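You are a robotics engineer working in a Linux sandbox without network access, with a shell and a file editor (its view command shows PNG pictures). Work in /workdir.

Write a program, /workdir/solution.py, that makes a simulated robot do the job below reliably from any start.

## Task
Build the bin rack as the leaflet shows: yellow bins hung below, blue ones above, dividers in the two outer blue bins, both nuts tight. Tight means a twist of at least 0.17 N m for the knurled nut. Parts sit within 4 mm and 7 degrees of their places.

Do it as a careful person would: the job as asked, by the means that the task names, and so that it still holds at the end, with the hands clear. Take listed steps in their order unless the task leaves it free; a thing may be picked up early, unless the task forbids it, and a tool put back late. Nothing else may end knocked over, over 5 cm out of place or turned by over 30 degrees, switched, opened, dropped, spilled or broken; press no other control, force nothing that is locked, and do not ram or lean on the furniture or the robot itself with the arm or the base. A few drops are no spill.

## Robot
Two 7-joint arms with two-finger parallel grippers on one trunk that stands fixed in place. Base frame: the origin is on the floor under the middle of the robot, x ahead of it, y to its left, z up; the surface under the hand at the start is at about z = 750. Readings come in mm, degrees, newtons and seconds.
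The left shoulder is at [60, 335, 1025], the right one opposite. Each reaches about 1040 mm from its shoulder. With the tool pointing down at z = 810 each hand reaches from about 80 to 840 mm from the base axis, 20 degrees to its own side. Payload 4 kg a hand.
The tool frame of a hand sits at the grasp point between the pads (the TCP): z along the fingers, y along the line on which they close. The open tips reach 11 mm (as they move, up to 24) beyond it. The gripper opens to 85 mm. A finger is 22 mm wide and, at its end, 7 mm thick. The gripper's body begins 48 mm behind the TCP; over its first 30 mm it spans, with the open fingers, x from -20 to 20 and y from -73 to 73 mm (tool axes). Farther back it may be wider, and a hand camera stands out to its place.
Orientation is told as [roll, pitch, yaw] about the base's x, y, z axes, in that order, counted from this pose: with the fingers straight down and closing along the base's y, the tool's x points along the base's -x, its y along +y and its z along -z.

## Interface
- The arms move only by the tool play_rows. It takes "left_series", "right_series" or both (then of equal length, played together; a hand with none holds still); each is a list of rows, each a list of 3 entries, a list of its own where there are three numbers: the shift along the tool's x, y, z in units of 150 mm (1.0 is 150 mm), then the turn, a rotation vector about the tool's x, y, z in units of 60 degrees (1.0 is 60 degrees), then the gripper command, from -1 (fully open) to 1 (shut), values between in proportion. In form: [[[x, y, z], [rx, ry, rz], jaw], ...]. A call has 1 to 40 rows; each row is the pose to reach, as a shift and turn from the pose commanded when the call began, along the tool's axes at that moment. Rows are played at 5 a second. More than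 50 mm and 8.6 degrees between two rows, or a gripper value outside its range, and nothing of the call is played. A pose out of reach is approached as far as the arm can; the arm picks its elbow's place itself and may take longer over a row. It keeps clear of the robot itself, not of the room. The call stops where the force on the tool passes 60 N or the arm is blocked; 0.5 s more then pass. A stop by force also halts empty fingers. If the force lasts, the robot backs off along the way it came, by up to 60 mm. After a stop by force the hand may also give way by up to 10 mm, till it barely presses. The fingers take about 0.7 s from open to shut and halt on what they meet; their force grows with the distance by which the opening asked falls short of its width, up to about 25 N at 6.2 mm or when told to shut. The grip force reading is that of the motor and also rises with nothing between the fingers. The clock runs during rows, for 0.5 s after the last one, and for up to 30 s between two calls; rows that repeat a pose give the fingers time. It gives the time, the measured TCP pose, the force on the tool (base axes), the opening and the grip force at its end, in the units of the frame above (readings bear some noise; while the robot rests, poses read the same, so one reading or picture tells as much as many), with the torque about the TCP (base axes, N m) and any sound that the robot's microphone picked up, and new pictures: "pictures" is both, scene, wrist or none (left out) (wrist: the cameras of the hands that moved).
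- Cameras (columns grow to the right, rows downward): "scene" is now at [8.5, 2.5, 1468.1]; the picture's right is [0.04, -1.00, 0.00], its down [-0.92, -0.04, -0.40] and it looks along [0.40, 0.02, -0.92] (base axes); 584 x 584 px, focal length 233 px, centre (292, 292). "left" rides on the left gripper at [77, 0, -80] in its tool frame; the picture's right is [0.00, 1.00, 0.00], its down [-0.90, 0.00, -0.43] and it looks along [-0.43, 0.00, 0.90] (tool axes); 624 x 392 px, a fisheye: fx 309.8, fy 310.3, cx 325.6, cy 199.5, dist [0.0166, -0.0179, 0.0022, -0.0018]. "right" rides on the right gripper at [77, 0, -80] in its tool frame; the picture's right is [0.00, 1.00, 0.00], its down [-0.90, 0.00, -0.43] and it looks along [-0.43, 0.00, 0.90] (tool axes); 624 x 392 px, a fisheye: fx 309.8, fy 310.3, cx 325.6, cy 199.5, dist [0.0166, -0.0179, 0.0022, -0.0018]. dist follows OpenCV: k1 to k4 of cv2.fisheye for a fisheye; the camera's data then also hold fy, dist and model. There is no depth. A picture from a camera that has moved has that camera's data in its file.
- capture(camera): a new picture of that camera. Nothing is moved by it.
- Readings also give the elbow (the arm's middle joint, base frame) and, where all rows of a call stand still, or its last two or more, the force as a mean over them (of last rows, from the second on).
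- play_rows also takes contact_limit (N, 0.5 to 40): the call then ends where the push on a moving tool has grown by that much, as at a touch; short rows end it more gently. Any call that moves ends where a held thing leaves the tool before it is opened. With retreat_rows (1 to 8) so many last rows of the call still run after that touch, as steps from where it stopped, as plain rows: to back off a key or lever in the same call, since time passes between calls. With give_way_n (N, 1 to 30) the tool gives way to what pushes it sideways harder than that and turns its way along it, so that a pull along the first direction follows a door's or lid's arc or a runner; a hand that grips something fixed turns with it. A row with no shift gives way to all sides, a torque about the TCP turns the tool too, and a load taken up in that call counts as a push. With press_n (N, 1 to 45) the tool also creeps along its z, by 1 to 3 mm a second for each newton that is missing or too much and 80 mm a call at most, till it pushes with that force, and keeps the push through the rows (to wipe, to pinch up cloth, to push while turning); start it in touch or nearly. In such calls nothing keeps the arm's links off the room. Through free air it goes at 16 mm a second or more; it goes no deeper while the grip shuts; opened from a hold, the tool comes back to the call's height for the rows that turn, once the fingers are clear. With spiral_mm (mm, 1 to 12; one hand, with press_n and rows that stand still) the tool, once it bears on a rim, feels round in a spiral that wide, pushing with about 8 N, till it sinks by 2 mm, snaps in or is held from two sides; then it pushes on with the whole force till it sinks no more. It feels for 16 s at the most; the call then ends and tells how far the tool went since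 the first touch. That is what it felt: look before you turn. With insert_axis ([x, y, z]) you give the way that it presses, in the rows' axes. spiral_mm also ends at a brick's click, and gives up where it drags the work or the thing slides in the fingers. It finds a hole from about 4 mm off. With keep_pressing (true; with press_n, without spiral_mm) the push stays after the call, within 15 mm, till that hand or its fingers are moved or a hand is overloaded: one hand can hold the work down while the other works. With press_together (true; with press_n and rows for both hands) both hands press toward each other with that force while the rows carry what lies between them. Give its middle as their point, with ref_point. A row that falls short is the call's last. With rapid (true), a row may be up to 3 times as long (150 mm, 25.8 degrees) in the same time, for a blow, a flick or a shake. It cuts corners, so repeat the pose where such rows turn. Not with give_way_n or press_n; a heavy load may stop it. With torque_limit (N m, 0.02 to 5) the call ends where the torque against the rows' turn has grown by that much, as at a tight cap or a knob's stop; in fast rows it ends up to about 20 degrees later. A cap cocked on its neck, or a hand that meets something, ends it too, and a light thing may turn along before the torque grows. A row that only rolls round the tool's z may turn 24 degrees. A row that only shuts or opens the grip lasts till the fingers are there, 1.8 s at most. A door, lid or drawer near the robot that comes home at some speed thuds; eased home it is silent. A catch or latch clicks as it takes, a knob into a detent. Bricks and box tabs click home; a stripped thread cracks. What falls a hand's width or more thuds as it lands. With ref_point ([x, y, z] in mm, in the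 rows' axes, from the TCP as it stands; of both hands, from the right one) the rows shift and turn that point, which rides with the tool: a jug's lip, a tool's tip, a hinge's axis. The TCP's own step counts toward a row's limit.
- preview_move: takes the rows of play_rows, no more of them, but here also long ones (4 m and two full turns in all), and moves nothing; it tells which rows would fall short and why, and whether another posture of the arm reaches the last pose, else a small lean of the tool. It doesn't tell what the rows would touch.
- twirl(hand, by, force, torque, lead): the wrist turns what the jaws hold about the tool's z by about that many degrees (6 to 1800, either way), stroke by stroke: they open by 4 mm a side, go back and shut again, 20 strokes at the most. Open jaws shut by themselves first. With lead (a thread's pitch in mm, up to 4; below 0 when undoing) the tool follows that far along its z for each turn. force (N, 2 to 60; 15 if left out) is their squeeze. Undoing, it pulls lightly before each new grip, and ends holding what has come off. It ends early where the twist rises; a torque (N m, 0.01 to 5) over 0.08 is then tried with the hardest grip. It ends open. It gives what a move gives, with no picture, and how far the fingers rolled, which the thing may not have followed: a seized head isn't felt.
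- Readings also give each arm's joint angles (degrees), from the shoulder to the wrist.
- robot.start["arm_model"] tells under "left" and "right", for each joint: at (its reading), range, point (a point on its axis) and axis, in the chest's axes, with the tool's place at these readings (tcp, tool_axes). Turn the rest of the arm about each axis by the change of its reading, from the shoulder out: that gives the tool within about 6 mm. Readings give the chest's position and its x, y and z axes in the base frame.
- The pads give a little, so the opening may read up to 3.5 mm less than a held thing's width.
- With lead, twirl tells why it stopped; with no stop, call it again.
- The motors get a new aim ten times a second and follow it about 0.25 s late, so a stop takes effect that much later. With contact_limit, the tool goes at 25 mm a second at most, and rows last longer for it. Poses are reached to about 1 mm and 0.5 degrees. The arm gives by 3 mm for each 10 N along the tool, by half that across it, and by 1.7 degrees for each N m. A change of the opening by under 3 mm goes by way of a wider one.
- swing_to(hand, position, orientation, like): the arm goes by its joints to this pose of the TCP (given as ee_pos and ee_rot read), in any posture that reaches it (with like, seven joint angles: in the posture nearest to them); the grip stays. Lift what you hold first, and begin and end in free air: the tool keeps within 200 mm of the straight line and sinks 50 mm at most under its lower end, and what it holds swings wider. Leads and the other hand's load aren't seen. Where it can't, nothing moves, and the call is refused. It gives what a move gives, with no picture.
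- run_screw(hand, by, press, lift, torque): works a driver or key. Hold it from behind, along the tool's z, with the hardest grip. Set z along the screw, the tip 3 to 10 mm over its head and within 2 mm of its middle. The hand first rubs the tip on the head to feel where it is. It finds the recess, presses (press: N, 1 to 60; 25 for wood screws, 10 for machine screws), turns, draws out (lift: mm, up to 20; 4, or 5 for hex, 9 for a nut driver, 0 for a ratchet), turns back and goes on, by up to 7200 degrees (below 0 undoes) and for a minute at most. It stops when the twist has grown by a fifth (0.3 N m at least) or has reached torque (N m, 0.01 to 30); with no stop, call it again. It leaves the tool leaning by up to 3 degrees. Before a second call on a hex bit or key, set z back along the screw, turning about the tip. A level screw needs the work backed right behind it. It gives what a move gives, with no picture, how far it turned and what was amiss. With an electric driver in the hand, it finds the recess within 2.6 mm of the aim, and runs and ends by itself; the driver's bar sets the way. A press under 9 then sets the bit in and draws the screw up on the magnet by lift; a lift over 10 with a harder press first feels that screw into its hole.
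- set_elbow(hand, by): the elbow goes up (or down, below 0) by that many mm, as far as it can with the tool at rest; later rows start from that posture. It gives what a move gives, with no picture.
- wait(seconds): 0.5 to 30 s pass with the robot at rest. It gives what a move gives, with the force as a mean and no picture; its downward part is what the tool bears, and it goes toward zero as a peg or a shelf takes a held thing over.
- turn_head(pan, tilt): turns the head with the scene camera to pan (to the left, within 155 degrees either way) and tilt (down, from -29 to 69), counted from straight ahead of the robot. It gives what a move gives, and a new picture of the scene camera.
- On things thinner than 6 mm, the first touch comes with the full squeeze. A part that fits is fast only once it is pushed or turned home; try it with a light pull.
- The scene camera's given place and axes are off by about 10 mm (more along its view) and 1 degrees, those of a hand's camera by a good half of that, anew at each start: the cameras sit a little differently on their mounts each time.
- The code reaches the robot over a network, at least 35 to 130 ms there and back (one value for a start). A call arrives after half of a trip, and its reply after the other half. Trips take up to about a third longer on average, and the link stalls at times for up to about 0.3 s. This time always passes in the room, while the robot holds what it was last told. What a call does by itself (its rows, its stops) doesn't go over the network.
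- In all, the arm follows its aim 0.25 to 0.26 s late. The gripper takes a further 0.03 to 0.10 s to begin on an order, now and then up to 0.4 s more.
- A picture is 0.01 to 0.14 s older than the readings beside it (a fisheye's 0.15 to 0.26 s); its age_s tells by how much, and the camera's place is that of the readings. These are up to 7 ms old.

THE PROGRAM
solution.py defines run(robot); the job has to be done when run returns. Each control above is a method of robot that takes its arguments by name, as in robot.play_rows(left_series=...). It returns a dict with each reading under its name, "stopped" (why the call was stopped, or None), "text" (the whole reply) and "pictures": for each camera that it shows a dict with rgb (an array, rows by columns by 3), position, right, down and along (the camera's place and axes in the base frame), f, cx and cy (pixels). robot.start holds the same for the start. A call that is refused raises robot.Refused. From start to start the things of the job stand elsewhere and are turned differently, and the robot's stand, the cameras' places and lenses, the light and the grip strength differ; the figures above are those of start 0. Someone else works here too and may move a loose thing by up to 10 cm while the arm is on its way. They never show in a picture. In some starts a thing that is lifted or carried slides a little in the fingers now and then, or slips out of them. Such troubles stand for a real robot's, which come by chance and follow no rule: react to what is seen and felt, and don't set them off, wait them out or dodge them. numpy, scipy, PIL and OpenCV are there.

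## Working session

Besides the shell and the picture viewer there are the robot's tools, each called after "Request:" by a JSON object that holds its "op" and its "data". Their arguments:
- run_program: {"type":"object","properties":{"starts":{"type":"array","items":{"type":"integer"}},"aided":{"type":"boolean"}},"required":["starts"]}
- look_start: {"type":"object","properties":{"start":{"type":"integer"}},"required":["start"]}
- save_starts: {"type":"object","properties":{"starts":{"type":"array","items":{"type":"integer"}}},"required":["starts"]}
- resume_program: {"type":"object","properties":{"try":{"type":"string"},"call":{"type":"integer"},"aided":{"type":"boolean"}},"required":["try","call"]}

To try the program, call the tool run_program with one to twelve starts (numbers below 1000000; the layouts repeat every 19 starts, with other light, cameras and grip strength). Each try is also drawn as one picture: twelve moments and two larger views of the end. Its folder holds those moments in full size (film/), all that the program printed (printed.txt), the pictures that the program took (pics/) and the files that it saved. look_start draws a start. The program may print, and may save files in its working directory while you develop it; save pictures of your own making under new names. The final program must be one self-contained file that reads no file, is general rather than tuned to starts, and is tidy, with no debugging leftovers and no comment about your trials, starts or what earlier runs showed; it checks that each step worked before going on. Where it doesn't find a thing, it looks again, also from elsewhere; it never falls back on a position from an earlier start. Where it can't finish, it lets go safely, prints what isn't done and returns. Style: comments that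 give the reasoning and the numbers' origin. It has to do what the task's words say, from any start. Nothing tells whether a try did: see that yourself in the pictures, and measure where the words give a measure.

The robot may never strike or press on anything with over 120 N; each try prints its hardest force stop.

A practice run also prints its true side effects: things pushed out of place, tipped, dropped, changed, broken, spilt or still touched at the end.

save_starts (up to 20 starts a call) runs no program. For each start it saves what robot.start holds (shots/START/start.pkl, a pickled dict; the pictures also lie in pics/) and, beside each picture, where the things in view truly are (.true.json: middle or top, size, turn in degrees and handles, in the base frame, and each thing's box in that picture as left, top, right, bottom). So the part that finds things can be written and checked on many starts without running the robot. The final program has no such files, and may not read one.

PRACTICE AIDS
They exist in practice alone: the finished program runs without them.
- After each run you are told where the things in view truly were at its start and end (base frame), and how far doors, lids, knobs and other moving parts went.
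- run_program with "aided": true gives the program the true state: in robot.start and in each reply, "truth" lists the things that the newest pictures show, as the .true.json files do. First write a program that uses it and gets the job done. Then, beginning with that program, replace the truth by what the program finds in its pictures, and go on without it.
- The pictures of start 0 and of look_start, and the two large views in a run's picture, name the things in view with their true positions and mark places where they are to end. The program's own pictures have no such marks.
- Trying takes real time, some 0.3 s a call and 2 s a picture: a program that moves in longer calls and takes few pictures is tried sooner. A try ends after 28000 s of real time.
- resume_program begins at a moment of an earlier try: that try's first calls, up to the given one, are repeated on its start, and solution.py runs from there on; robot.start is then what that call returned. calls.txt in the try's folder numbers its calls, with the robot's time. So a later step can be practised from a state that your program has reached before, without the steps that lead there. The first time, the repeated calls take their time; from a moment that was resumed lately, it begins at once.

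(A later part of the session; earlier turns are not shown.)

```bash
cd /workdir; cat src/p8_plan.py
```

```text
# ----------------------------------------------------------------------------
# Planning: grasps, room and routes
# ----------------------------------------------------------------------------
ARMS_APART = 170.0  # the links are up to 110 mm thick, and the robot picks its elbows' places itself
LITTER = 45.0  # the height of pens, pegs and parts that someone may have moved
STANDOFF = 70.0  # from this far back, the camera has the grasped spot in the middle of its picture


def separation(shape, T, other, other_T, far=30.0):
    """The gap between two shapes, up to far: wherever convex solids meet, an edge of one is in the other."""
    relative = inverse(T) @ other_T
    least = far
    for a, b, move in ((shape, other, relative), (other, shape, inverse(relative))):
        middle = apply(move, b.middle)
        if np.linalg.norm(middle - np.clip(middle, a.low, a.high)) > b.radius + far:
            return far
        points = apply(move, b.points)
        points = points[((points > a.low - far) & (points < a.high + far)).all(1)]
        if len(points):
            least = min(least, a.distance(points).min())
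    return least


class Grasp:
    """A way to hold a part: the tool's pose in the part's frame, and the openings that go with it."""

    def __init__(self, contact, closing, approach, width, depth, play, cost):
        axes = np.c_[np.cross(closing, approach), closing, approach]
        self.pose = pose(np.add(contact, approach * (depth - tip_depth(width))), axes)
        self.width, self.cost = width, cost
        self.wide, self.loose = round(min(width + 2 * play, 85)), round(width + 5)


def pinches(contact, closing, approach, width, depths, leans=(0, 15, 30), cost=0.0, plays=(9, 4)):
    """Grasps of one spot: leaning about the closing line, with the tips so deep beyond the spot."""
    return [Grasp(contact, flip * closing, turn(*(angle * closing)) @ approach, width, depth, play,
                  cost + 0.03 * abs(angle) + 0.5 * i + 0.7 * j)
            for angle in sorted({s * a for a in leans for s in (-1, 1)}) for flip in (-1, 1)
            for i, depth in enumerate(depths) for j, play in enumerate(plays)]


def all_grasps():
    """Each kind's grasps; those that cost 3 or more serve to pick up what has fallen over."""
    grasps = {kind: [] for kind in ("bin", "rail", "sign", "sleeve", "nut", "divider")}
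    grasps["bin"] += pinches((0, 35.9, 32), Y, -Z, 9.6, (18, 9))  # hook and back wall together
    grasps["bin"] += pinches((0, 8, 33), X, -Z, 53.8, (22, 14, 6, 2), cost=0.3)
    grasps["bin"] += pinches((0, 0, 10), X, Z, 53.8, (12,), cost=3)
    grasps["bin"] += pinches((0, -22, 16), X, Y, 53.8, (10,), cost=3)
    grasps["bin"] += pinches((0, 20, 16), X, -Y, 53.8, (10,), cost=3)
    for s in (-1, 1):
        grasps["bin"] += pinches((s * 25.6, 17.5, 32), X, -Z, BIN_WALL, (20, 8), (0,), 1.0, (5,))
        grasps["bin"] += pinches((s * 25.6, -23, 29), X, -Z, BIN_WALL, (16, 8), (0, 15, 30), 1.5, (5,))
        grasps["bin"] += pinches((s * 16, 24, 19.7), Z, -s * X, 39.4, (8,), (0, 20), 3)
        for x in (-34, 34):
            grasps["rail"] += pinches((x, 0, 17.8), Z, s * Y, 35.6, (6, 4), (0,), 3)
        for x in (-119.5, 119.5):
            grasps["sign"] += pinches((x, 0, 13.25), Z, s * Y, 7.9, (5, 3), (0,), 3, (6,))
        grasps["divider"] += pinches((0, 0, 14), X, s * Y, 46.4, (0.9,), (0,), 3)
    # On a side wall the pads have to miss the ribs and the lip, even when they are a little off.
    grasps["bin"] = [grasp for grasp in grasps["bin"] if all(
        separation(gripper_shape(round(grasp.width) + 2), grasp.pose @ pose(off * X), SHAPES["bin"], np.eye(4)) > 0
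        for off in (-1.5, 1.5))]
    for x in (0, -25, 25, -50, 50):
        grasps["rail"] += pinches((x, 0, 26), Y, -Z, 3.2, (19, 11, 6), cost=abs(x) / 30)
        grasps["sign"] += pinches((x, 0, 40), Y, -Z, 3.4, (19, 13, 7), cost=abs(x) / 30)
    grasps["sleeve"] += pinches((0, 0, 24), Y, -Z, 19.6, (15, 8, 3), (0, 30, 40, 50), plays=(12, 5))
    grasps["sleeve"] += pinches((0, 0, 24), Y, -Z, 19.6, (8, 3), (8, 17), 1, (5,))
    grasps["sleeve"] += pinches((0, 0, 20), Y, -Z, 19.6, (2,), (50, 90), 3)
    grasps["nut"] += pinches((0, 0, 15), Y, -Z, 24, (11, 5), (0,), plays=(12, 5))
    grasps["nut"] += pinches((0, 0, 15), Y, -Z, 24, (7, 3.5), (15, 25), 0.5, (12, 5))
    grasps["nut"] += pinches((0, 0, 4), Y, Z, 15.8, (3,), (0, 15), 3)
    grasps["nut"] += pinches((0, 0, -2), Y, X, 15.8, (6,), (0,), 3)
    grasps["divider"] += pinches((0, 0, 37), Y, -Z, 2.8, (18, 9), plays=(7,))
    grasps["divider"] += pinches((0, 0, 43), X, -Z, 21.8, (2,), (0, 20), 2, (6,))
    return grasps


GRASPS = all_grasps()
SYMMETRIES = {"bin": [np.eye(4)],
              "nut": [pose(rotation=turn(z=a)) for a in range(0, 360, 15)],
              "sleeve": [pose([0, 0, z], turn(x=over) @ turn(z=a))
                         for z, over in ((0, 0), (35.7, 180)) for a in range(0, 360, 15)],
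              **{kind: [np.eye(4), pose(rotation=turn(z=180))] for kind in ("rail", "sign", "divider")}}


def can_share(part, first, second, symmetry):
    """Whether a second hand can come to a part that the first one holds, and the first can then leave."""
    giver, taker = first.pose, symmetry @ second.pose
    opened = gripper_shape(second.wide)
    return (all(separation(gripper_shape(first.loose), backed(giver, d), opened, backed(taker, e)) > 2.5
                for d, e in ((0, 0), (0, 15), (0, 35), (15, 0), (35, 0)))
            and all(separation(opened, backed(taker, d), part.shape, np.eye(4)) > 0.3 for d in (0, 15)))


# at, to: the part's poses, among its symmetric ones, where the hand takes it and where it puts it
Move = collections.namedtuple("Move", "cost hand grasp at to")
# take and put are the same move, or else the part changes hands at one of the meetings
Errand = collections.namedtuple("Errand", "cost part take put place meetings symmetry", defaults=((), None))
# Where two hands may meet: before the chest, at a lean of up to 90 degrees.
MEETINGS = np.array([pose(spot, turn(z=azimuth) @ turn(y=dip) @ turn(z=roll) @ DOWN)
                     for spot in itertools.product((420, 520), (-90, 0, 90), (890, 950, 1020))
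                     for azimuth in range(0, 360, 30) for dip in range(15, 91, 15) for roll in range(0, 360, 15)])


class World:
    """What is known to be where."""

    def __init__(self):
        self.parts, self.clutter = [], np.zeros((0, 3))
        self.grid = self.bare = None  # a map of the free table
        self.failed = []  # holds that went wrong lately; others are tried first

    def room(self, shape, T, ignore=()):
        """The gap between a shape and the nearest thing, up to 30 mm."""
        least = min([30.0] + [separation(shape, T, p.shape, p.pose) for p in self.parts if p not in ignore])
        points = apply(inverse(T), self.clutter)
        points = points[((points > shape.low - 40) & (points < shape.high + 40)).all(1)]
        # The clutter's points lie loosely on its surface, so it gets 10 mm more.
        return min(least, shape.distance(points).min() - 10) if len(points) else least

    def hand_cost(self, part, T, grasp, taking):
        """What speaks against the hand's way in (taking) or out at a part at T; inf if it is barred."""
        tool = T @ grasp.pose
        gripper = gripper_shape(grasp.wide if taking else grasp.loose)
        ground = apply(T, part.shape.corners)[:, 2].min() if taking else TABLE_Z
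        tips = apply(tool, gripper_shape(round(grasp.width)).corners)[:, 2]
        if tips.min() < min(ground, GROUNDS[1]) + 0.4:
            return np.inf
        ways = [(gripper, backed(tool, d)) for d in (0, 15, 35, STANDOFF)]
        if taking and min(separation(shape, at, part.shape, T) for shape, at in ways[:2]) < 0.3:
            return np.inf
        ways += [(gripper_shape(round(grasp.width)), shifted(tool, h * UP)) for h in (20, 50, 90)]
        # A hung bin is located by its rail, so the fingers may come close to that.
        guides = [p for p in self.parts if p.kind == "rail" and p.placed and part.kind == "bin" and not taking]
        least = 30.0
        for shape, at in ways:
            least = min(least, self.room(shape, at, [part] + guides))
            if min([least] + [separation(shape, at, p.shape, p.pose) for p in guides]) < 1.2:
                return np.inf
        return 0.4 * max(0.0, 7 - least) + 0.04 * max(0.0, 20 - least)

    def stances(self, hand, part, T, grasp, rise):
        """A part at T looks the same turned by its symmetries: those poses with their cost in reach."""
        poses = np.array([T @ S for S in SYMMETRIES[part.kind]])
        tools = poses @ grasp.pose
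        steep = tools[:, 2, 2] < -0.55
        if not steep.any():
            return []
        poses, tools = poses[steep], tools[steep]
        margin = np.min([reach_margin(hand.name, T)
                         for T in (tools, shifted(tools, rise * UP), backed(tools, STANDOFF))], axis=0)
        costs = 0.12 * np.maximum(0, 25 - margin) + 0.3 * np.maximum(0, 14 - margin)
        return sorted([(c, P) for c, P, m in zip(costs, poses, margin) if m > 7], key=lambda pair: pair[0])

    def best_stance(self, stances, part, grasp, taking):
        best = (np.inf, None)
        for cost, T in stances:
            if cost >= best[0]:
                break
            best = min(best, (cost + self.hand_cost(part, T, grasp, taking), T), key=lambda pair: pair[0])
        return best

    def can_take(self, holds, part):
        return any(self.best_stance(self.stances(hand, part, part.pose, grasp, 45), part, grasp, True)[0] < np.inf
                   for hand, grasp in holds)

    def moves(self, holds, part, source, place):
        """Ways to take a part at source and put it in a place with one of the holds (hand, grasp), best first.

        Either end may be None.  With both given, the search stops once the best way is known.
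        """
        options, free = [], [(0.0, None)]
        for hand, grasp in holds:
            take = free if source is None else self.stances(hand, part, source, grasp, 45)
            put = take and (self.stances(hand, part, place.pose, grasp, place.rise) if place else free)
            if put:
                cost = grasp.cost + self.failed.count((hand, grasp))
                options.append((cost + take[0][0] + put[0][0], cost, hand, grasp, take, put))
        moves = []
        for least, cost, hand, grasp, take, put in sorted(options, key=lambda option: option[0]):
            if source is not None and place and moves and least >= moves[0].cost:
                break
            take_cost, at = take[0] if take is free else self.best_stance(take, part, grasp, True)
            if take_cost < np.inf:
                put_cost, to = put[0] if put is free else self.best_stance(put, part, grasp, False)
                if put_cost < np.inf:
                    moves.append(Move(cost + take_cost + put_cost, hand, grasp, at, to))
                    moves.sort(key=lambda move: move.cost)
        return moves

    def direct(self, holds, part, source, place):
        moves = self.moves(holds, part, source, place)
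        return Errand(moves[0].cost, part, moves[0], moves[0], place) if moves else None

    def relay(self, takes, part, place):
        """An errand on which one hand passes the part to the other in the air, or None."""
        hands = {take.hand.rig.other(take.hand) for take in takes}
        puts = self.moves(itertools.product(hands, GRASPS[part.kind]), part, None, place)
        pairs = [(take, put) for take in takes for put in puts if take.hand is not put.hand]
        for take, put in sorted(pairs, key=lambda pair: pair[0].cost + pair[1].cost):
            for S in SYMMETRIES[part.kind][::3 if part.kind in ROUND else 1]:
                if can_share(part, take.grasp, put.grasp, S):
                    meetings = self.meetings(part, take, put, S)
                    if meetings:
                        return Errand(take.cost + put.cost + 3, part, take, put, place, meetings, S)
        return None

    def meetings(self, part, take, put, symmetry):
        """Poses of the giving tool, best first, at which both arms have the part well within reach."""
        poses = MEETINGS @ inverse(take.grasp.pose)
        takers = poses @ symmetry @ put.grasp.pose
        margin = np.min([reach_margin(hand.name, backed(tools, d))
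                         for hand, tools in ((take.hand, MEETINGS), (put.hand, takers)) for d in (0, STANDOFF)], axis=0)
        # Low, so that a fall is short, and with both hands from above.
        costs = -np.minimum(margin, 30) + 0.05 * poses[:, 2, 3] + 15 * np.maximum(MEETINGS[:, 2, 2], takers[:, 2, 2])
        found, gripper = [], gripper_shape(60)
        for i in np.argsort(np.where(margin > 14, costs, np.inf))[:min(300, (margin > 14).sum())]:
            bodies = [(part.shape, poses[i])] + [(gripper, backed(T[i], d)) for T in (MEETINGS, takers) for d in (0, STANDOFF)]
            if (arms_apart(take.hand.name, MEETINGS[i:i + 1], put.hand.name, takers[i])[0] > 130
                    and all(apply(T, shape.corners)[:, 2].min() > TABLE_Z + 60 and self.room(shape, T, [part]) > 28
                            for shape, T in bodies)):
                found.append(MEETINGS[i])
                if len(found) == 5:
                    break
        return found

    def bare_spots(self, part):
        """Upright poses on free table, those first that both hands reach best."""
        nearest = min(p.middle[0] for p in self.parts)  # the floor beyond the table's edge looks bare too
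        spots = np.array([(x, y, TABLE_Z) for x in np.arange(nearest, 700, 12) for y in range(-560, 561, 12)])
        under = part.shape.points[::4] - part.shape.middle
        ranked = []
        for yaw in [0] if part.kind in ROUND else range(0, 360 // len(SYMMETRIES[part.kind]), 30):
            R = turn(z=yaw)
            free = self.bare[self.grid.cells(spots[:, None] + under @ R.T)].min(1) > 0.7
            ranked += [pose(spot - R @ part.shape.middle * [1, 1, 0], R) for spot in spots[free]]
        chosen = []
        for T in sorted(ranked, key=lambda T: np.linalg.norm(apply(T, part.shape.middle)[:2] - [450, 0])):
            if all(gap(T, other)[0] > 50 or gap(T, other)[1] > 70 for other in chosen):
                if self.room(part.shape, T, [part]) > 14:
                    chosen.append(T)
                    yield T

    def routes(self, hand, goal):
        """Ways for a hand and its load to goal, each as three strings of poses: up, across and down.

        The way across is as low as things allow, so that what slips out does not fall far.
        """
        start, load, other = hand.aim, [hand.load] if hand.load else [], hand.rig.other(hand).body
        bodies = [(gripper_shape(round(max(hand.opening, hand.order)), filled=True), np.eye(4))]
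        bodies += [(part.shape, hand.grip) for part in load]

        def room(tool):
            placed = [(shape, tool @ T) for shape, T in bodies]
            return min(min(self.room(shape, T, load), separation(shape, T, other.shape, other.pose),
                           apply(T, shape.corners)[:, 2].min() - TABLE_Z - LITTER) for shape, T in placed)

        def upright(a, b):
            return blend(a, b, np.linspace(0, 1, 2 + int(gap(a, b)[0] / 12)))

        straight = sweep(hand.name, start, goal, 40)
        run = np.cumsum([0] + [distance + angle for distance, angle in map(gap, straight, straight[1:])])
        # Only near its ends, where the hand is slow, may a way come closer to things; a load may slide down.
        first, last = (min(room(T) - 1, 8) for T in (start, goal))
        needs = np.minimum(np.minimum(first + 0.3 * run, last + 0.3 * (run[-1] - run)), 26 if load else 18)
        margin = min(4, reach_margin(hand.name, start[None])[0] - 1)
        apart = min(ARMS_APART - 20, hand.apart(start[None])[0] - 5)
        inward = unit((shoulder(hand.name) - straight[20, :3, 3]) * [1, 1, 0])
        for bow in (0, 60, -60, 130):
            across = [shifted(T, bow * np.sin(np.pi * s) * inward) for T, s in zip(straight, np.linspace(0, 1, 41))]
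            lifts = [next((h for h in range(0, 300, 12) if room(shifted(T, h * UP)) >= need), 300)
                     for T, need in zip(across, needs)]
            lifts = np.max(lifts - (run[:, None] - run) ** 2 / 80, axis=1)  # rounded off over each obstacle
            across = np.array([shifted(T, h * UP) for T, h in zip(across, lifts)])
            legs = upright(start, across[0]), across, upright(across[-1], goal)
            poses = np.concatenate(legs)
            if (reach_margin(hand.name, poses).min() > margin and hand.apart(poses).min() > apart
                    and all(room(T) >= need for leg, wanted in zip(legs, (first, 0.6 * needs - 4, last))
                            for T, need in zip(leg, np.broadcast_to(wanted, len(leg))))):
                yield legs

    def lookouts(self, hand, holds, distance):
        """Poses from which the hand's camera sees the other hand's load from the side, best first.

        holds: the poses that the other hand will take meanwhile; the first is the one to look at.
        """
        other, angles = hand.rig.other(hand), list(itertools.product(range(0, 360, 15), (22, 32, 45)))
        part, spot = other.load, holds[0][:3, 3]
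        axes = [tool_axes(yaw, dip - 65) for yaw, dip in angles]  # the camera looks 25 degrees off the tool's z
        tools = np.array([pose(spot - R @ (distance * MOUNT[:3, 2] + MOUNT[:3, 3]), R) for R in axes])
        looks, margin = tools[:, :3, :3] @ MOUNT[:3, 2], reach_margin(hand.name, tools)
        # The holding camera cannot tell what moves in the plane between the pads: look across that.
        costs = (4 * (1 - np.abs(looks @ other.tool[:3, 1])) + 0.08 * np.maximum(0, 30 - margin)
                 + 0.001 * np.linalg.norm(tools[:, :3, 3] - hand.aim[:3, 3], axis=1))
        possible = np.all([margin > 10] + [hand.apart(tools, T) > ARMS_APART for T in holds], 0)
        gripper, holder, found = gripper_shape(10), other.body, []
        points = apply(holds[0] @ other.grip, part.shape.points[::3])
        for cost, T in sorted(zip(costs[possible], tools[possible]), key=lambda pair: pair[0]):
            if (apply(T, gripper.corners)[:, 2].min() > TABLE_Z + 50 and self.room(gripper, T, [part]) > 22
                    and all(separation(gripper, T, holder.shape, hold) > 22
                            and separation(gripper, T, part.shape, hold @ other.grip) > 22 for hold in holds)):
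                eyes = apply(T, MOUNT[:3, 3]) + 0 * points
                hidden = np.any([p.shape.crosses(apply(inverse(p.pose), points), apply(inverse(p.pose), eyes))
                                 for p in self.parts + [holder] if p is not part], axis=0)
                found.append((cost + 3 * hidden.mean(), T))
                if len(found) == 12:
                    break
        return sorted(found, key=lambda pair: pair[0])
```

```bash
cd /workdir; cat src/p90_job.py src/p92_look.py
```

```text
# ----------------------------------------------------------------------------
# The leaflet
# ----------------------------------------------------------------------------
RAIL_TOP, STACK_TOP = 35.8, 145.5
THREAD = 9.0  # a nut slides over the stud's plain tip and comes to rest this far above its seat
FLAT = ("rail", "sign", "divider")
HOVER = 26.0  # a part waits this far over its entry, in case it has slid down in the fingers


class Place:
    """Where a part belongs: its pose on the part in another place, or with no carrier on the table.

    entry: how far above its seat the part first meets its carrier.
    """

    def __init__(self, kind, colour, carrier, offset, entry):
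        self.kind, self.colour, self.carrier, self.entry = kind, colour or COLOURS[kind], carrier, entry
        self.offset, self.part, self.tight = offset, None, False
        self.rise = entry + HOVER
        self.lead = np.array([0, -8.0 if kind == "bin" else 0.0, self.rise])  # a bin's wall has to pass the rail's top

    @property
    def pose(self):
        return (self.carrier.part or self.carrier).pose @ self.offset if self.carrier else self.offset

    def suits(self, part):
        return (part.kind, part.colour) == (self.kind, self.colour) and not part.placed

    def miss(self, part):
        """How far a part is off this place: (mm at its middle, degrees)."""
        shift = part.middle - apply(self.pose, part.shape.middle)
        shift[2] = max(shift[2], 0.4 * shift[2])  # nothing sinks into its seat: that is mostly the picture's error
        return np.linalg.norm(shift), min(gap(self.pose, part.pose @ S)[1] for S in SYMMETRIES[self.kind])

    def book(self, part):
        part.placed, self.part = True, part
        if part.kind != "bin":  # the others are guided more closely than they can be measured
            part.pose = self.pose

    def __str__(self):
        return f"{self.colour} bin" if self.kind == "bin" else self.kind


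def slot(bin_place):
    return Place("divider", None, bin_place, pose([0, SLOT_Y, BIN_WALL]), 37)


def leaflet(foot):
    """The leaflet's steps in their order, each a list of places."""
    base = Place("foot", None, None, foot.pose, 0)
    base.book(foot)

    def on_posts(kind, xs, z):
        return [Place(kind, None, base, pose([x, 0, z]), POST_TOP - z) for x in xs]

    def on_rail(colour, rail):
        return [Place("bin", colour, rail, pose([x, -HOOK_Y, RAIL_TOP - HOOK_Z]), 11) for x in NOTCHES]

    # Collar, rail, sleeve, rail and sign are stacked: 20 + 36 + 36 + 36 + 17.5 mm.
    lower, upper, posts = on_posts("rail", [0], 20), on_posts("rail", [0], 92), (-POST_X, POST_X)
    blue = on_rail("blue", upper[0])
    return [lower, on_rail("yellow", lower[0]), on_posts("sleeve", posts, 56), upper, blue,
            [slot(blue[0]), slot(blue[-1])], on_posts("sign", [0], 128), on_posts("nut", posts, STACK_TOP + THREAD)]


# ----------------------------------------------------------------------------
# Moving about
# ----------------------------------------------------------------------------
def parking(hand):
    """High over the hand's own side of the table; with a load, well away from the table's edge."""
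    x, y = (520, 380) if hand.load else (400, 520)
    return pose([x, SIDE[hand.name] * y, 1080], tool_axes(SIDE[hand.name] * 40))


class Mover:
    """Leads the hands through free air."""

    def __init__(self, robot):
        self.rig, self.world = Rig(robot), World()
        self.steps = []

    def note(self, *words):
        pass

    def path_to(self, hand, goal):
        """Rows to goal that are clear of the room and that the arm can follow, or None."""
        for legs in self.world.routes(hand, goal):
            path = [T for leg in legs if max(gap(leg[0], leg[-1])) > 0.01 for T in paced(leg, 30 if hand.load else 42)]
            if hand.can_follow(path or [goal]):
                return path or [goal]
        return None

    def follow(self, hand, path, picture=False):
        stop = "no free way" if path is None else hand.play(path, rest=2, picture=picture)
        if stop:
            raise Setback(stop)

    def travel(self, hand, goal, picture=False):
        path = self.path_to(hand, goal)
        if not path:
            self.note("DETOUR", hand.name)
            if not self.rig.other(hand).load:
                self.park(self.rig.other(hand))
            self.park(hand)
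            path = self.path_to(hand, goal)
        self.follow(hand, path, picture)

    def park(self, hand):
        """Out of the way, to where the arm can also be set straight."""
        goal = parking(hand)
        path = self.path_to(hand, goal) if max(gap(hand.aim, goal)) > 30 else []
        if path is None:  # rows cannot get there from this posture, but from high up the joints can
            high = shifted(hand.aim, max(0.0, 1060 - hand.aim[2, 3]) * UP)
            hand.play(hand.way(high, 25))
            if hand.tool[2, 3] < 990:
                raise Setback("no free way")
        elif path:
            self.follow(hand, path)
        if path is None or hand.astray:
            self.rig.call("swing_to", hand=hand.name, position=goal[:3, 3].tolist(),
                          orientation=[0, 0, SIDE[hand.name] * 40],
                          like=joint_angles(hand.name, goal[None])[0][0].tolist())
            hand.lose_aim()

    def lift(self, hand, picture=False):
        """Straight up till the load is clear, of the posts too if it sits on them."""
        part = hand.load
        height = next((h for h in range(55, 190, 15)
                       if self.world.room(part.shape, shifted(part.pose, h * UP), [part]) > 8), 55)
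        return hand.play(hand.way(shifted(hand.aim, height * UP), 10), rest=2, picture=picture)

    def draw_back(self, hand):
        """Along the fingers to where the camera shows what they have left."""
        goal = backed(hand.aim, STANDOFF)
        stop = hand.play(hand.way(goal, 15), rest=2, picture=True)
        if stop and "left the tool" in stop:  # a part that leans on a pad still counts as held
            stop = hand.play(hand.way(goal, 15), rest=2, picture=True)
        return stop


# ----------------------------------------------------------------------------
# Looking: the survey of the table and closer looks
# ----------------------------------------------------------------------------
# Where the left camera looks on the table (x, y), from which height, with which yaw, pitch and
# opening; the right one mirrors it.  Many yaws and openings, as these views also calibrate it.
SURVEY = [(480, 250, 1110, 15, 5, 85), (640, 300, 1090, 25, -10, 60), (560, 60, 1100, 90, 22, 85),
          (560, 280, 1110, 90, 10, 35), (560, 480, 1110, 90, 5, 10), (720, 420, 1100, 180, 22, 85),
          (460, 380, 1100, 180, 5, 60), (660, 150, 1090, 180, 18, 35), (560, 540, 1110, 265, 15, 10),
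          (560, 200, 1100, 265, 5, 85)]
TABLE = ((590, -70), (340, 690))  # middle and half size of the part of the table that the arms reach
RACK_SCORE = 0.42  # the rack in its place has half its edges or more borne out, elsewhere a third


def viewpoint(spot, height, R):
    """The tool's pose at which the camera sees a spot from that height, above the fingers in its picture."""
    ray = R @ turn(y=-11) @ UP
    eye = spot + ray * (height - spot[2]) / ray[2]
    return pose(eye - R @ MOUNT[:3, 3], R)


class Looker(Mover):
    """Keeps the world's model true to what the cameras show."""

    def __init__(self, robot):
        super().__init__(robot)
        self.looks = 0  # each new look is taken from somewhat elsewhere
        self.rack_sure = False  # it was searched for, and found, since the last part went on

    @property
    def rack(self):
        """The foot and all that is on it."""
        return [part for part in self.world.parts if part.placed]

    def open_places(self):
        """The empty places of the first step that has any."""
        return next(filter(None, ([place for place in step if not place.part] for step in self.steps)), [])

    def missing(self):
        """How many parts of each (kind, colour) the leaflet needs beyond the known ones."""
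        wanted = collections.Counter((place.kind, place.colour) for step in self.steps for place in step)
        return wanted - collections.Counter((part.kind, part.colour) for part in self.world.parts)

    def tour(self):
        """Views of the whole table, by both hands at once."""
        views, (back, out) = [], [(0, 0), (50, 60), (-10, 110), (80, 20)][self.looks % 4]
        self.looks += 1
        for x, y, height, yaw, pitch, opening in SURVEY:
            paths = {}
            for hand in self.rig.hands:
                side = SIDE[hand.name]
                hand.order = opening
                goal = viewpoint(np.array([x - back, side * (y + out), 770]), height, tool_axes(side * yaw, pitch))
                paths[hand] = hand.way(goal, 42)
            if self.rig.play(paths, rest=3, picture=True):
                views += [hand.look() for hand in self.rig.hands]
            else:
                views += [hand.view() for hand in self.rig.hands]
        return views

    def circle(self, spot):
        """Near views of a spot from up to six sides, by the hand on its side of the table."""
        hand, views = self.rig.left if spot[1] > 0 else self.rig.right, []
        self.park(self.rig.other(hand))
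        hand.order = 85
        self.looks += 1
        for yaw in SIDE[hand.name] * (np.arange(-20, 300, 55) + 18 * (self.looks % 3)):
            tools = np.array([viewpoint(np.r_[spot[:2], 770], height, tool_axes(yaw, pitch, roll))
                              for height in (1000, 1050, 1100) for pitch, roll in
                              ((0, 0), (15, 0), (-15, 0), (10, 20), (10, -20), (30, 0), (-30, 0))])
            tools = [T for T in tools[reach_margin(hand.name, tools) > 12]
                     if self.world.room(gripper_shape(85), T) > 25]
            path = next(filter(None, (self.path_to(hand, T) for T in tools[:3])), None)
            if path:
                self.follow(hand, path, picture=True)
                views.append(hand.view())
        return views

    def survey(self):
        """Calibrates the hand cameras and finds the kit."""
        views, pairs = self.tour(), []
        own = {hand: [view for view in views if view.hand is hand] for hand in self.rig.hands}
        for hand in self.rig.hands:
            hand.mount = find_mount(own[hand])
            for view in own[hand]:
                view.set_mount(hand.mount)
            matches = matched_rays(own[hand])
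            if not matches:
                raise Setback("the pictures show too little")
            hand.mount = level_mount(hand.mount, own[hand], matches)
            pairs += matches
        search, parts = Search(views, *TABLE), []
        for kind, colour, count in KIT:
            parts += search.find(kind, colour, count, parts)
        if not parts or parts[0].kind != "foot":
            raise Setback("the rack's foot is not in sight")
        for hand in self.rig.hands:
            hand.mount = calibrate(hand.mount, own[hand], [Part(p.kind, p.pose, p.colour) for p in parts])
        for part in parts:
            self.refit(part, search.nearest_views(part), parts)
        self.world.clutter = search.clutter(pairs, parts)
        self.world.grid, self.world.bare = search.grid, search.bareness()
        self.world.parts = [piece for part in parts for piece in pieces(part)]
        self.steps = leaflet(parts[0])

    def look_again(self, near, everywhere):
        """First closely around a spot, then, while anything is missing, over the whole table."""
        views = self.circle(near)
        found = views and self.update(Search(views, near[:2], (230, 230)), near, 170)
        if everywhere or not found:
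            for hand in self.rig.hands:
                self.park(hand)
            search = Search(views + self.tour(), *TABLE)
            self.update(search, near, np.inf)
            self.world.bare = search.bareness()

    def update(self, search, near, radius):
        """Checks what lies around a spot and looks there for all that is missing; says if all is found."""
        parts, foot = self.world.parts, self.rack[0]
        rack_found = foot.shape.distance(apply(inverse(foot.pose), near[None]))[0] > radius or self.find_rack(search)
        for part in [p for p in parts if not p.placed and p.kind != "holder"]:
            if np.linalg.norm((part.middle - near)[:2]) < radius:
                views = search.nearest_views(part)
                score = self.relocate(part, views) * colour_agreement(part, views, parts)
                self.note("check", str(part), part.pose[:3, 3], score)
                if score < LEAST_SCORE[part.kind]:
                    parts.remove(part)
        for place in next((step for step in self.steps if not all(p.part for p in step)), []) if rack_found else []:
            if place.part and place.kind != "nut" and self.faulty(place, search):
                parts.remove(place.part)
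                place.part = None
            if not place.part and self.missing()[place.kind, place.colour]:
                self.look_on(place, search)
        if self.missing()["divider", COLOURS["divider"]]:
            self.find_dividers(search)
        for (kind, colour), count in self.missing().items():
            for part in search.find(kind, colour, count, parts):
                self.note("found", part, part.pose, search.nearest_views(part)[::-1], part.score)
                parts.append(part)
        return rack_found and not self.missing()

    def find_rack(self, search):
        """Fits the rack where it was, or else wherever its plate shows."""
        def fit_at(T):
            move = T @ inverse(foot.pose)
            for part in self.rack:
                part.pose = move @ part.pose
            return self.check_rack(search.nearest_views(foot)[:4], (4, 4, 1, 0, 0, 1.5)), foot.pose

        foot = self.rack[0]
        before, middle = foot.pose, pose(foot.shape.middle)
        best = fit_at(before)
        if best[0] < RACK_SCORE + 0.06:
            starts = [T @ middle @ pose(rotation=turn(z=yaw)) @ inverse(middle)
                      for _, T in search.candidates("foot", foot.colour, turn(), 4) for yaw in (0, 180)]
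            best = max([best] + [fit_at(shifted(T, (before[2, 3] - T[2, 3]) * UP)) for T in starts],
                       key=lambda entry: entry[0])
        self.rack_sure = fit_at(best[1] if best[0] > RACK_SCORE else before)[0] > RACK_SCORE
        return self.rack_sure

    def find_dividers(self, search):
        """In the holder's slots and the hung bins', where their edges are too faint for a search."""
        parts = self.world.parts
        slots = [p.pose @ pose([0, y, 0]) for p in parts if p.kind == "holder" for y in HOLDER_SLOTS]
        slots += [slot(place).pose for place in self.steps[4] if place.part]
        for part in [Part("divider", T) for T in slots]:
            if (self.missing()[part.kind, part.colour] and not any(overlap(part, other) for other in parts)
                    and self.relocate(part, search.nearest_views(part)[:3]) > LEAST_SCORE[part.kind]):
                parts.append(part)
        if self.missing()["divider", COLOURS["divider"]] == 2:  # the holder may have been moved with both
            others = [part for part in parts if part.kind != "holder"]
            for pair in search.find("full holder", None, 1, others):
                parts[:] = others + pieces(pair)

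    def look_on(self, place, search):
        """Looks for a part in its place, or caught on the way down to it."""
        part = Part(place.kind, place.pose, place.colour)
        views = search.nearest_views(part)[:4]
        if self.sits(place, part, views):
            place.book(part)
            self.world.parts.append(part)
            return
        tries = []
        for height in np.arange(2, place.entry + 4, 5):
            part.pose = shifted(place.pose, height * UP)
            score = fit(part, views, self.world.parts, (3, 3, 3, 4, 4, 3), (4, 3, 2, 1.4, 1, 0.7))
            tries.append((score * colour_agreement(part, views, self.world.parts), part.pose))
        score, part.pose = max(tries, key=lambda entry: entry[0])
        self.note("on rack", part, place.pose, views, score)
        if score > LEAST_SCORE[part.kind] + 0.05 and not any(overlap(part, p, 4) for p in self.world.parts if not p.placed):
            self.world.parts.append(part)

    def sits(self, place, part, views):
        """Whether the views show the part in the place, well within the task's 4 mm and 7 degrees."""
        part.pose = place.pose
        score = self.refit(part, views, spread=(2, 2, 2, 2, 2, 1))
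        score *= colour_agreement(part, views, self.world.parts)
        distance, angle = place.miss(part)
        self.note("OFF", score, np.r_[(inverse(place.pose) @ part.pose)[:3, 3], turn_vector(inverse(place.pose) @ part.pose)])
        return score > LEAST_SCORE[part.kind] and distance < 3.5 and angle < 5.5

    def faulty(self, place, search):
        """Whether a part that was placed is now plainly gone or off; one that is mostly hidden gets the benefit."""
        part, before = place.part, place.part.pose
        score = fit(part, search.nearest_views(part), self.world.parts, (1.5, 1.5, 1.5, 1.5, 1.5, 1))
        distance, angle = place.miss(part)
        self.note("review", str(part), score, part.seen, distance, angle)
        if part.kind != "bin" or score < LEAST_SCORE["bin"]:  # a bin has play, and its divider's place goes with it
            part.pose = before
        return part.seen > part.shape.lengths.sum() / 8 and (score < 0.33 or distance > 4.5 or angle > 7)

    def refit(self, part, views, blockers=None, spread=(3, 3, 1.0, 0.5, 0.5, 2), riders=()):
        before = part.pose
        spread = np.array(spread, float)
        if part.kind in ROUND and abs(part.pose[2, 2]) > 0.9:
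            spread[5] = 0
        if part.kind == "foot":
            spread[3:5] = 0
            part.pose = pose(part.pose[:3, 3], turn(z=heading(part.pose)))
        blockers = self.world.parts if blockers is None else blockers
        score = fit(part, views, blockers, spread, riders=riders)
        self.note("refit", part, before, views, score)
        return score

    def relocate(self, part, views):
        """Refits from several starts across the picture, since a thin part can lock onto a slot or a shadow."""
        before, tries = part.pose, []
        across = before[:3, 1] if part.kind in FLAT and lean(before) < 45 else views[0].tool[:3, 1]
        for side in (0, -2.5, 2.5, -5, 5):
            part.pose = shifted(before, side * across)
            tries.append((fit(part, views, self.world.parts, (3, 3, 1, 0.5, 0.5, 1)), part.pose))
        part.pose = max(tries, key=lambda entry: entry[0])[1]
        return self.refit(part, views)

    def check_rack(self, views, spread):
        return self.refit(self.rack[0], views, spread=spread, riders=self.rack[1:])

    def measure_grip(self, hand, view):
        """Finds how the part sits in the fingers: as it did, or slid down between them."""
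        part, tool = hand.load, hand.tool
        before, tries = tool @ hand.grip, []
        down = unit(np.cross(tool[:3, 1], np.cross(tool[:3, 1], UP)) + 1e-3 * tool[:3, 2])
        frame = pose(tool[:3, 3], np.c_[np.cross(tool[:3, 1], down), tool[:3, 1], down])
        # Of a round part the fingers leave too little to see to tell its turn, and nothing turns it.
        spread, doubt = ((0.4, 0, 3, 0, 0, 0), 0.6) if part.kind in ROUND else ((3, 0, 3, 0, 4, 0), 0.8)
        for slide in (0, -4, 4, 8, 12, 16, 20, 24):
            part.pose = shifted(before, slide * down)
            score = fit(part, [view], self.world.parts, spread, (5, 3.5, 2.5, 2, 1.4, 1, 0.7, 0.7, 0.7), frame=frame)
            # Chance bears out a third of any outline; a move has to be clearly better than none.
            evidence = part.seen * (score - 0.33) * (doubt if gap(part.pose, before)[0] > 3 else 1)
            tries.append((evidence, score, part.seen, part.pose))
        evidence, score, part.seen, part.pose = max(tries, key=lambda entry: entry[0])
        self.note("grip", part, before, [view], score)
        if evidence < 3:
            part.pose = before
        hand.grip = inverse(tool) @ part.pose

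    def post_watcher(self, hand, holds):
        """Puts the free hand where its camera sees the held part from the side, if there is such a place."""
        watcher = self.rig.other(hand)
        ranges = ((270, 0), (330, 0.5)) if hand.load.kind in LONG else ((195, 0), (250, 0.7))
        options = [(cost + extra, T) for distance, extra in ranges
                   for cost, T in self.world.lookouts(watcher, holds, distance)]
        watcher.order = 10
        for cost, T in sorted(options, key=lambda pair: pair[0])[:8]:
            path = self.path_to(watcher, T)
            if path:
                self.follow(watcher, path)
                self.note("lookout", cost, T[:3, 3], T[:3, 2])
                if hand.can_follow(holds):
                    return watcher
        self.note("NO LOOKOUT")
        self.park(watcher)
        return None

    def side_view(self, watcher):
        """A picture by the watching hand, moved to where it shows the rack as the working hand found it."""
        view = watcher.look()
        poses = [part.pose for part in self.rack]
        self.check_rack([view], (3, 3, 3, 0, 0, 0.4))
        view.set_mount(inverse(view.tool) @ poses[0] @ inverse(self.rack[0].pose) @ view.camera)
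        for part, T in zip(self.rack, poses):
            part.pose = T
        return view

    def observe(self, hand, watcher):
        if watcher:
            self.measure_grip(hand, self.side_view(watcher))
        elif hand.load.kind not in FLAT:
            self.measure_grip(hand, hand.look())
```

```bash
cd /workdir; cat src/p94_work.py src/p98_job.py
```

```text
# ----------------------------------------------------------------------------
# Handling the parts
# ----------------------------------------------------------------------------
class Worker(Looker):
    """Takes parts, brings them to the rack and seats them."""

    def sight(self, hand, part, views):
        """Refits a part that a hand is coming to take, from the table or from the other hand."""
        giver = self.rig.other(hand)
        if giver.load is part:
            if len(views) == 1:
                self.measure_grip(giver, views[0])
            self.refit(part, views, spread=(2.5, 2.5, 2.5, 1.5, 1.5, 1.5))
        elif len(views) == 1:
            self.relocate(part, views)
        else:
            self.refit(part, views, spread=(2, 2, 1, 0.5, 0.5, 1.5))
        # The newest view is judged alone: the part may have been moved since the one before.
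        if fit(part, views[-1:], self.world.parts, np.zeros(6), (1.0,)) < LEAST_SCORE[part.kind]:
            raise Setback(f"the {part} is not where it was", part)

    def grip(self, hand, part, grasp, symmetry):
        """Closes in on a part with two looks and shuts the fingers on it."""
        self.world.failed.append((hand, grasp))
        hand.order, hand.grasp, hand.tries = grasp.wide, grasp, 0
        held, views = symmetry @ grasp.pose, []
        self.travel(hand, backed(part.pose @ held, STANDOFF), picture=True)
        views.append(hand.view())
        self.sight(hand, part, views)
        if hand.play(line(hand.aim, backed(part.pose @ held, 32), 8), rest=2, picture=True, contact_limit=6):
            raise Setback(f"the fingers met something above the {part}", part)
        views.append(hand.view())
        self.sight(hand, part, views)
        goal = part.pose @ held
        stop = hand.play([backed(goal, 32), *line(backed(goal, 32), goal, 3)], rest=1, contact_limit=5)
        self.note("down", stop, hand)
        if stop and gap(hand.tool, goal)[0] > 4:
            raise Setback(f"the fingers met something at the {part}", part)
        tips = apply(goal, gripper_shape(round(grasp.width)).corners)[:, 2].min()
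        if stop or tips < min(apply(part.pose, part.shape.corners)[:, 2].min(), GROUNDS[1]) + 1.5:
            # Nearer to the table than a picture can tell: touch it, then allow for the tips' swing.
            swing = tip_depth(grasp.width) - tip_depth(grasp.wide)
            if not stop:
                hand.play(line(hand.aim, shifted(goal, -(swing + 4) * UP), 0.7), contact_limit=2.5)
            hand.play([shifted(hand.tool, swing * UP)], rest=1)
        hand.set_opening(0, rest=1)
        self.note("shut", hand.opening, grasp.width, hand)
        if not hand.holds or hand.opening > grasp.width + 2.5:
            raise Setback(f"the grip on the {part} reads {hand.opening} mm", part)
        # The pads have centred the part and turned it flat to them.
        slip = inverse(hand.tool) @ part.pose @ held
        hand.grip = pose(slip[:3, 3] * [1, 0, 1], turn(y=turn_vector(slip)[1])) @ inverse(grasp.pose)
        hand.load, part.pose = part, hand.tool @ hand.grip

    def take(self, part, move):
        hand = move.hand
        self.park(self.rig.other(hand))
        if hand.astray:
            self.park(hand)
        self.grip(hand, part, move.grasp, inverse(part.pose) @ move.at)
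        stop = self.lift(hand, picture=True)
        if stop:
            raise Setback(stop)
        if part.kind not in FLAT:
            self.measure_grip(hand, hand.view())

    def release(self, hand):
        """Opens a little and draws back; gives the view from there."""
        part, hand.load = hand.load, None
        hand.set_opening(hand.grasp.loose, rest=1)
        stop = self.draw_back(hand)
        if stop:
            raise Setback(stop, part)
        return hand.view()

    def hand_over(self, errand):
        giver, taker = errand.take.hand, errand.put.hand
        self.note("HANDOVER", giver.name, errand.meetings[0][:3, 3], errand.meetings[0][:3, 2])
        self.park(taker)
        self.follow(giver, next(filter(None, (self.path_to(giver, T) for T in errand.meetings)), None))
        self.grip(taker, errand.part, errand.put.grasp, errand.symmetry)
        self.release(giver)
        self.park(giver)

    def bring(self, hand, place, to):
        """Carries the part to just over its place; gives the hand that then watches it, if any."""
        hand.grip = hand.grip @ inverse(inverse(place.pose) @ to)
        hand.load.pose = hand.tool @ hand.grip

        def tool_at(height):
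            return place.pose @ pose(height * UP) @ inverse(hand.grip)

        self.travel(hand, place.pose @ pose(place.lead) @ inverse(hand.grip), picture=True)
        view = hand.view()
        if place.kind not in FLAT:
            self.measure_grip(hand, view)
        if not place.carrier:
            return None
        if self.check_rack([view], (2, 2, 0.7, 0, 0, 0.4)) < RACK_SCORE - 0.05 and not self.rack_sure:
            raise Setback("the rack is not where it was", self.rack[0])
        if place.kind == "divider":
            self.refit(place.carrier.part, [view], spread=(1, 1, 0.7, 1, 1, 0.5))
        hand.raise_elbow()
        if place.kind not in FLAT:
            return None
        return self.post_watcher(hand, [hand.aim, tool_at(place.rise / 2), tool_at(0), backed(tool_at(0), STANDOFF)])

    def seat(self, hand, place, watcher):
        part = hand.load
        seating = Seating(hand, place.pose, lambda: self.observe(hand, watcher), self.note)
        if watcher:
            seating.observe()
        seating.move(place.entry + 8, 4)
        seating.observe()
        seating.weigh()
        seating.move(place.entry + 2, 2)
        seating.feel(max(place.entry - (21 if place.kind != "divider" else 10), 3.5))
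        seating.slide(3.5)
        seating.land()
        views = [self.release(hand)] + ([self.side_view(watcher)] if watcher else [])
        if not self.sits(place, part, views):
            raise Setback(f"the {part} does not sit in its place", part)

    def stand(self, hand, place):
        """Down onto the table, or a board on it, by touch."""
        part, seating = hand.load, Seating(hand, place.pose, None, self.note)
        seating.weigh()
        seating.move(-4, 2, contact_limit=3)
        seating.land()
        self.refit(part, [self.release(hand)], spread=(2, 2, 2, 2, 2, 2))

    def deliver(self, errand):
        """Does the rest of an errand whose part is in the hand."""
        if errand.meetings:
            self.hand_over(errand)
        hand, place = errand.put.hand, errand.place
        watcher = self.bring(hand, place, errand.put.to)
        self.note("BROUGHT", hand, place, watcher)
        if place.carrier:
            self.seat(hand, place, watcher)
        else:
            self.stand(hand, place)


# ----------------------------------------------------------------------------
# The job
# ----------------------------------------------------------------------------
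PATIENCE = 9  # setbacks in a row after which the job is given up


class Job(Tightener):
    """Decides what to do next; after a setback it backs off, looks again and plans anew."""

    def __init__(self, robot):
        super().__init__(robot)
        self.setback, self.setbacks = None, 0  # the last one, till it is dealt with, and how many in a row

    def holds(self, part):
        return list(itertools.product(self.rig.hands, GRASPS[part.kind]))

    def stations(self, part):
        """Places where a part can stand for a while: a divider in a free blue bin, the others on the table."""
        if part.kind == "divider":
            places = [slot(place) for place in self.steps[4][1:3]]
            return [p for p in places if not any(overlap(Part("divider", p.pose), other) for other in self.world.parts)]
        return (Place(part.kind, part.colour, None, T, 9) for T in itertools.islice(self.world.bare_spots(part), 30))

    def to_station(self, holds, part, source, goal=None, later=None):
        """An errand to a station from which one hand will get to the goal, in the world as it is later."""
        later, tried = later or self.world, []
        stations = (s for s in self.stations(part) if not goal or later.direct(self.holds(part), part, s.pose, goal))
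        for station in stations:
            errand = self.world.direct(holds, part, source, station)
            if errand:
                return errand
            tried.append(station)
        takes = self.world.moves(holds, part, source, None)
        return next(filter(None, (self.world.relay(takes, part, station) for station in tried[:3])), None)

    def roundabout(self, holds, part, source, place):
        """An errand for a part that no single hold brings to its place."""
        takes = self.world.moves(holds, part, source, None)
        # Big parts pass easily from hand to hand; small ones are better stood down on the way.
        ways = [lambda: self.world.relay(takes, part, place), lambda: self.to_station(holds, part, source, place)]
        if not takes:
            return None
        if part.kind not in LONG and lean(part.pose) < 20:
            ways.reverse()
        return ways[0]() or ways[1]()

    def rescue(self, part):
        """An errand that fetches a part out early if the growing rack would wall it in, or None."""
        own = max(i for i, step in enumerate(self.steps) if step[0].suits(part))
        before = [place for step in self.steps[:own] for place in step if not place.part]
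        later, holds = copy.copy(self.world), self.holds(part)
        later.parts = [p for p in self.world.parts if p is part or not any(place.suits(p) for place in before)]
        later.parts += [Part(place.kind, place.pose, place.colour, placed=True) for place in before]
        if before and not later.can_take(holds, part) and self.world.can_take(holds, part):
            return self.to_station(holds, part, part.pose, self.steps[own][0], later)
        return None

    def choose(self):
        """The next errand: the cheapest one of the cheapest way to share the parts among the places."""
        for part in self.world.parts:
            if not part.placed and part.kind not in ("holder", "divider") and (errand := self.rescue(part)):
                return errand
        places = self.open_places()
        parts = [part for part in self.world.parts if places[0].suits(part)]
        if not parts:
            raise Setback(f"no {places[0]} is in sight")
        errands = [[self.world.direct(self.holds(p), p, p.pose, place) for p in parts] for place in places]
        costs = np.array([[errand.cost if errand else 30.0 for errand in row] for row in errands])
        pairs = sorted(zip(*linear_sum_assignment(costs)), key=lambda pair: costs[pair])
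        for i, j in pairs:
            errand = errands[i][j] or self.roundabout(self.holds(parts[j]), parts[j], parts[j].pose, places[i])
            if errand:
                return errand
        raise Setback(f"no hand can bring the {places[0]} to its place")

    def go_on_with(self, hand, retry):
        """An errand for the part in a hand, as it now sits there: to its place once more, or else aside."""
        part, grasp = hand.load, copy.copy(hand.grasp)
        grasp.pose = inverse(hand.grip)
        holds, places = [(hand, grasp)], self.open_places()
        hand.tries += 1
        if retry and hand.tries < 3:
            errands = [errand for place in places if (errand := self.world.direct(holds, part, None, place))]
            errand = min(errands, key=lambda e: e.cost) if errands else self.roundabout(holds, part, None, places[0])
            if errand:
                return errand
        return self.to_station(holds, part, None)

    def carry_out(self, errand):
        self.note("PLAN", errand)
        if not errand.take.hand.load:
            self.take(errand.part, errand.take)
        self.deliver(errand)
        if errand.place in self.open_places():
            errand.place.book(errand.part)
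            self.progress()

    def progress(self):
        self.setbacks, self.rack_sure = 0, False
        self.world.failed.clear()

    def let_go(self, hand):
        """The last resort: lowers the load where it is till something bears it."""
        part = hand.load
        height = apply(part.pose, part.shape.corners)[:, 2].min() - TABLE_Z
        hand.play(line(hand.aim, shifted(hand.aim, -(height + 5) * UP), 4), contact_limit=4)
        self.release(hand)

    def back_off(self):
        """Takes the hands out of whatever they were doing."""
        for hand in self.rig.hands:
            if not hand.load and self.world.room(hand.body.shape, hand.tool) < 15:
                hand.set_opening(max(hand.order, hand.grasp.wide if hand.grasp else 0))
                self.draw_back(hand)
        for hand in self.rig.hands:
            if hand.load and self.world.room(hand.load.shape, hand.load.pose, [hand.load]) < 8:
                self.lift(hand)

    def forget(self, part):
        for place in itertools.chain(*self.steps):
            if place.part is part:
                place.part = None
        if part in self.world.parts:
            self.world.parts.remove(part)

    def recover(self):
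        """Frees the hands, then looks for what has gone astray."""
        foot, astray = self.rack[0], self.setback.part
        if astray and astray not in [foot] + [hand.load for hand in self.rig.hands]:
            self.forget(astray)
        self.back_off()
        for hand in self.rig.hands:
            if hand.load:
                part, errand = hand.load, self.go_on_with(hand, retry=astray is not foot)
                if not errand:
                    self.let_go(hand)
                    raise Setback(f"there is no room to stand the {part} down", part)
                self.carry_out(errand)
                if part.placed:
                    return
                astray = foot
        self.look_again((astray or foot).middle, everywhere=not astray)

    def work(self):
        """Does the next thing."""
        loose = [place for step in self.steps[-1:] for place in step if place.part and not place.tight]
        if not self.steps:
            self.survey()
        elif self.setback:
            self.recover()
        elif loose:
            self.tighten(loose[0])
            self.progress()
        else:
            self.carry_out(self.choose())
        self.setback = None

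    def undone(self):
        if not self.steps:
            return ["the whole rack"]
        places = [place for step in self.steps for place in step]
        return ([f"placing a {place}" for place in places if not place.part]
                + ["tightening a nut" for place in self.steps[-1] if not place.tight])

    def build(self):
        while self.undone() and self.setbacks < PATIENCE:
            self.note("STEP")
            try:
                self.work()
            except Setback as setback:
                print(f"Setback: {setback}.")
                self.setback, self.setbacks = setback, self.setbacks + 1
                self.note("SETBACK", setback)

    def finish(self):
        """Lets go, looks the rack over and parks the hands; gives what is not done."""
        faults = []
        try:
            self.back_off()
            for hand in self.rig.hands:
                if hand.load:
                    self.let_go(hand)
            if not self.undone():
                middle = self.rack[0].middle
                search = Search(self.circle(middle), middle[:2], (230, 230))
                if search.views and self.find_rack(search):
                    faults = [f"a {place} is off its place" for step in self.steps for place in step
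                              if self.faulty(place, search)]
            for hand in self.rig.hands:
                self.park(hand)
        except Setback as setback:
            print(f"Setback: {setback}.")
        return self.undone() + faults


def run(robot):
    job = Job(robot)
    job.build()
    undone = job.finish()
    print("Not done: " + "; ".join(undone) + "." if undone else "The rack is built and both nuts are tight.")
```

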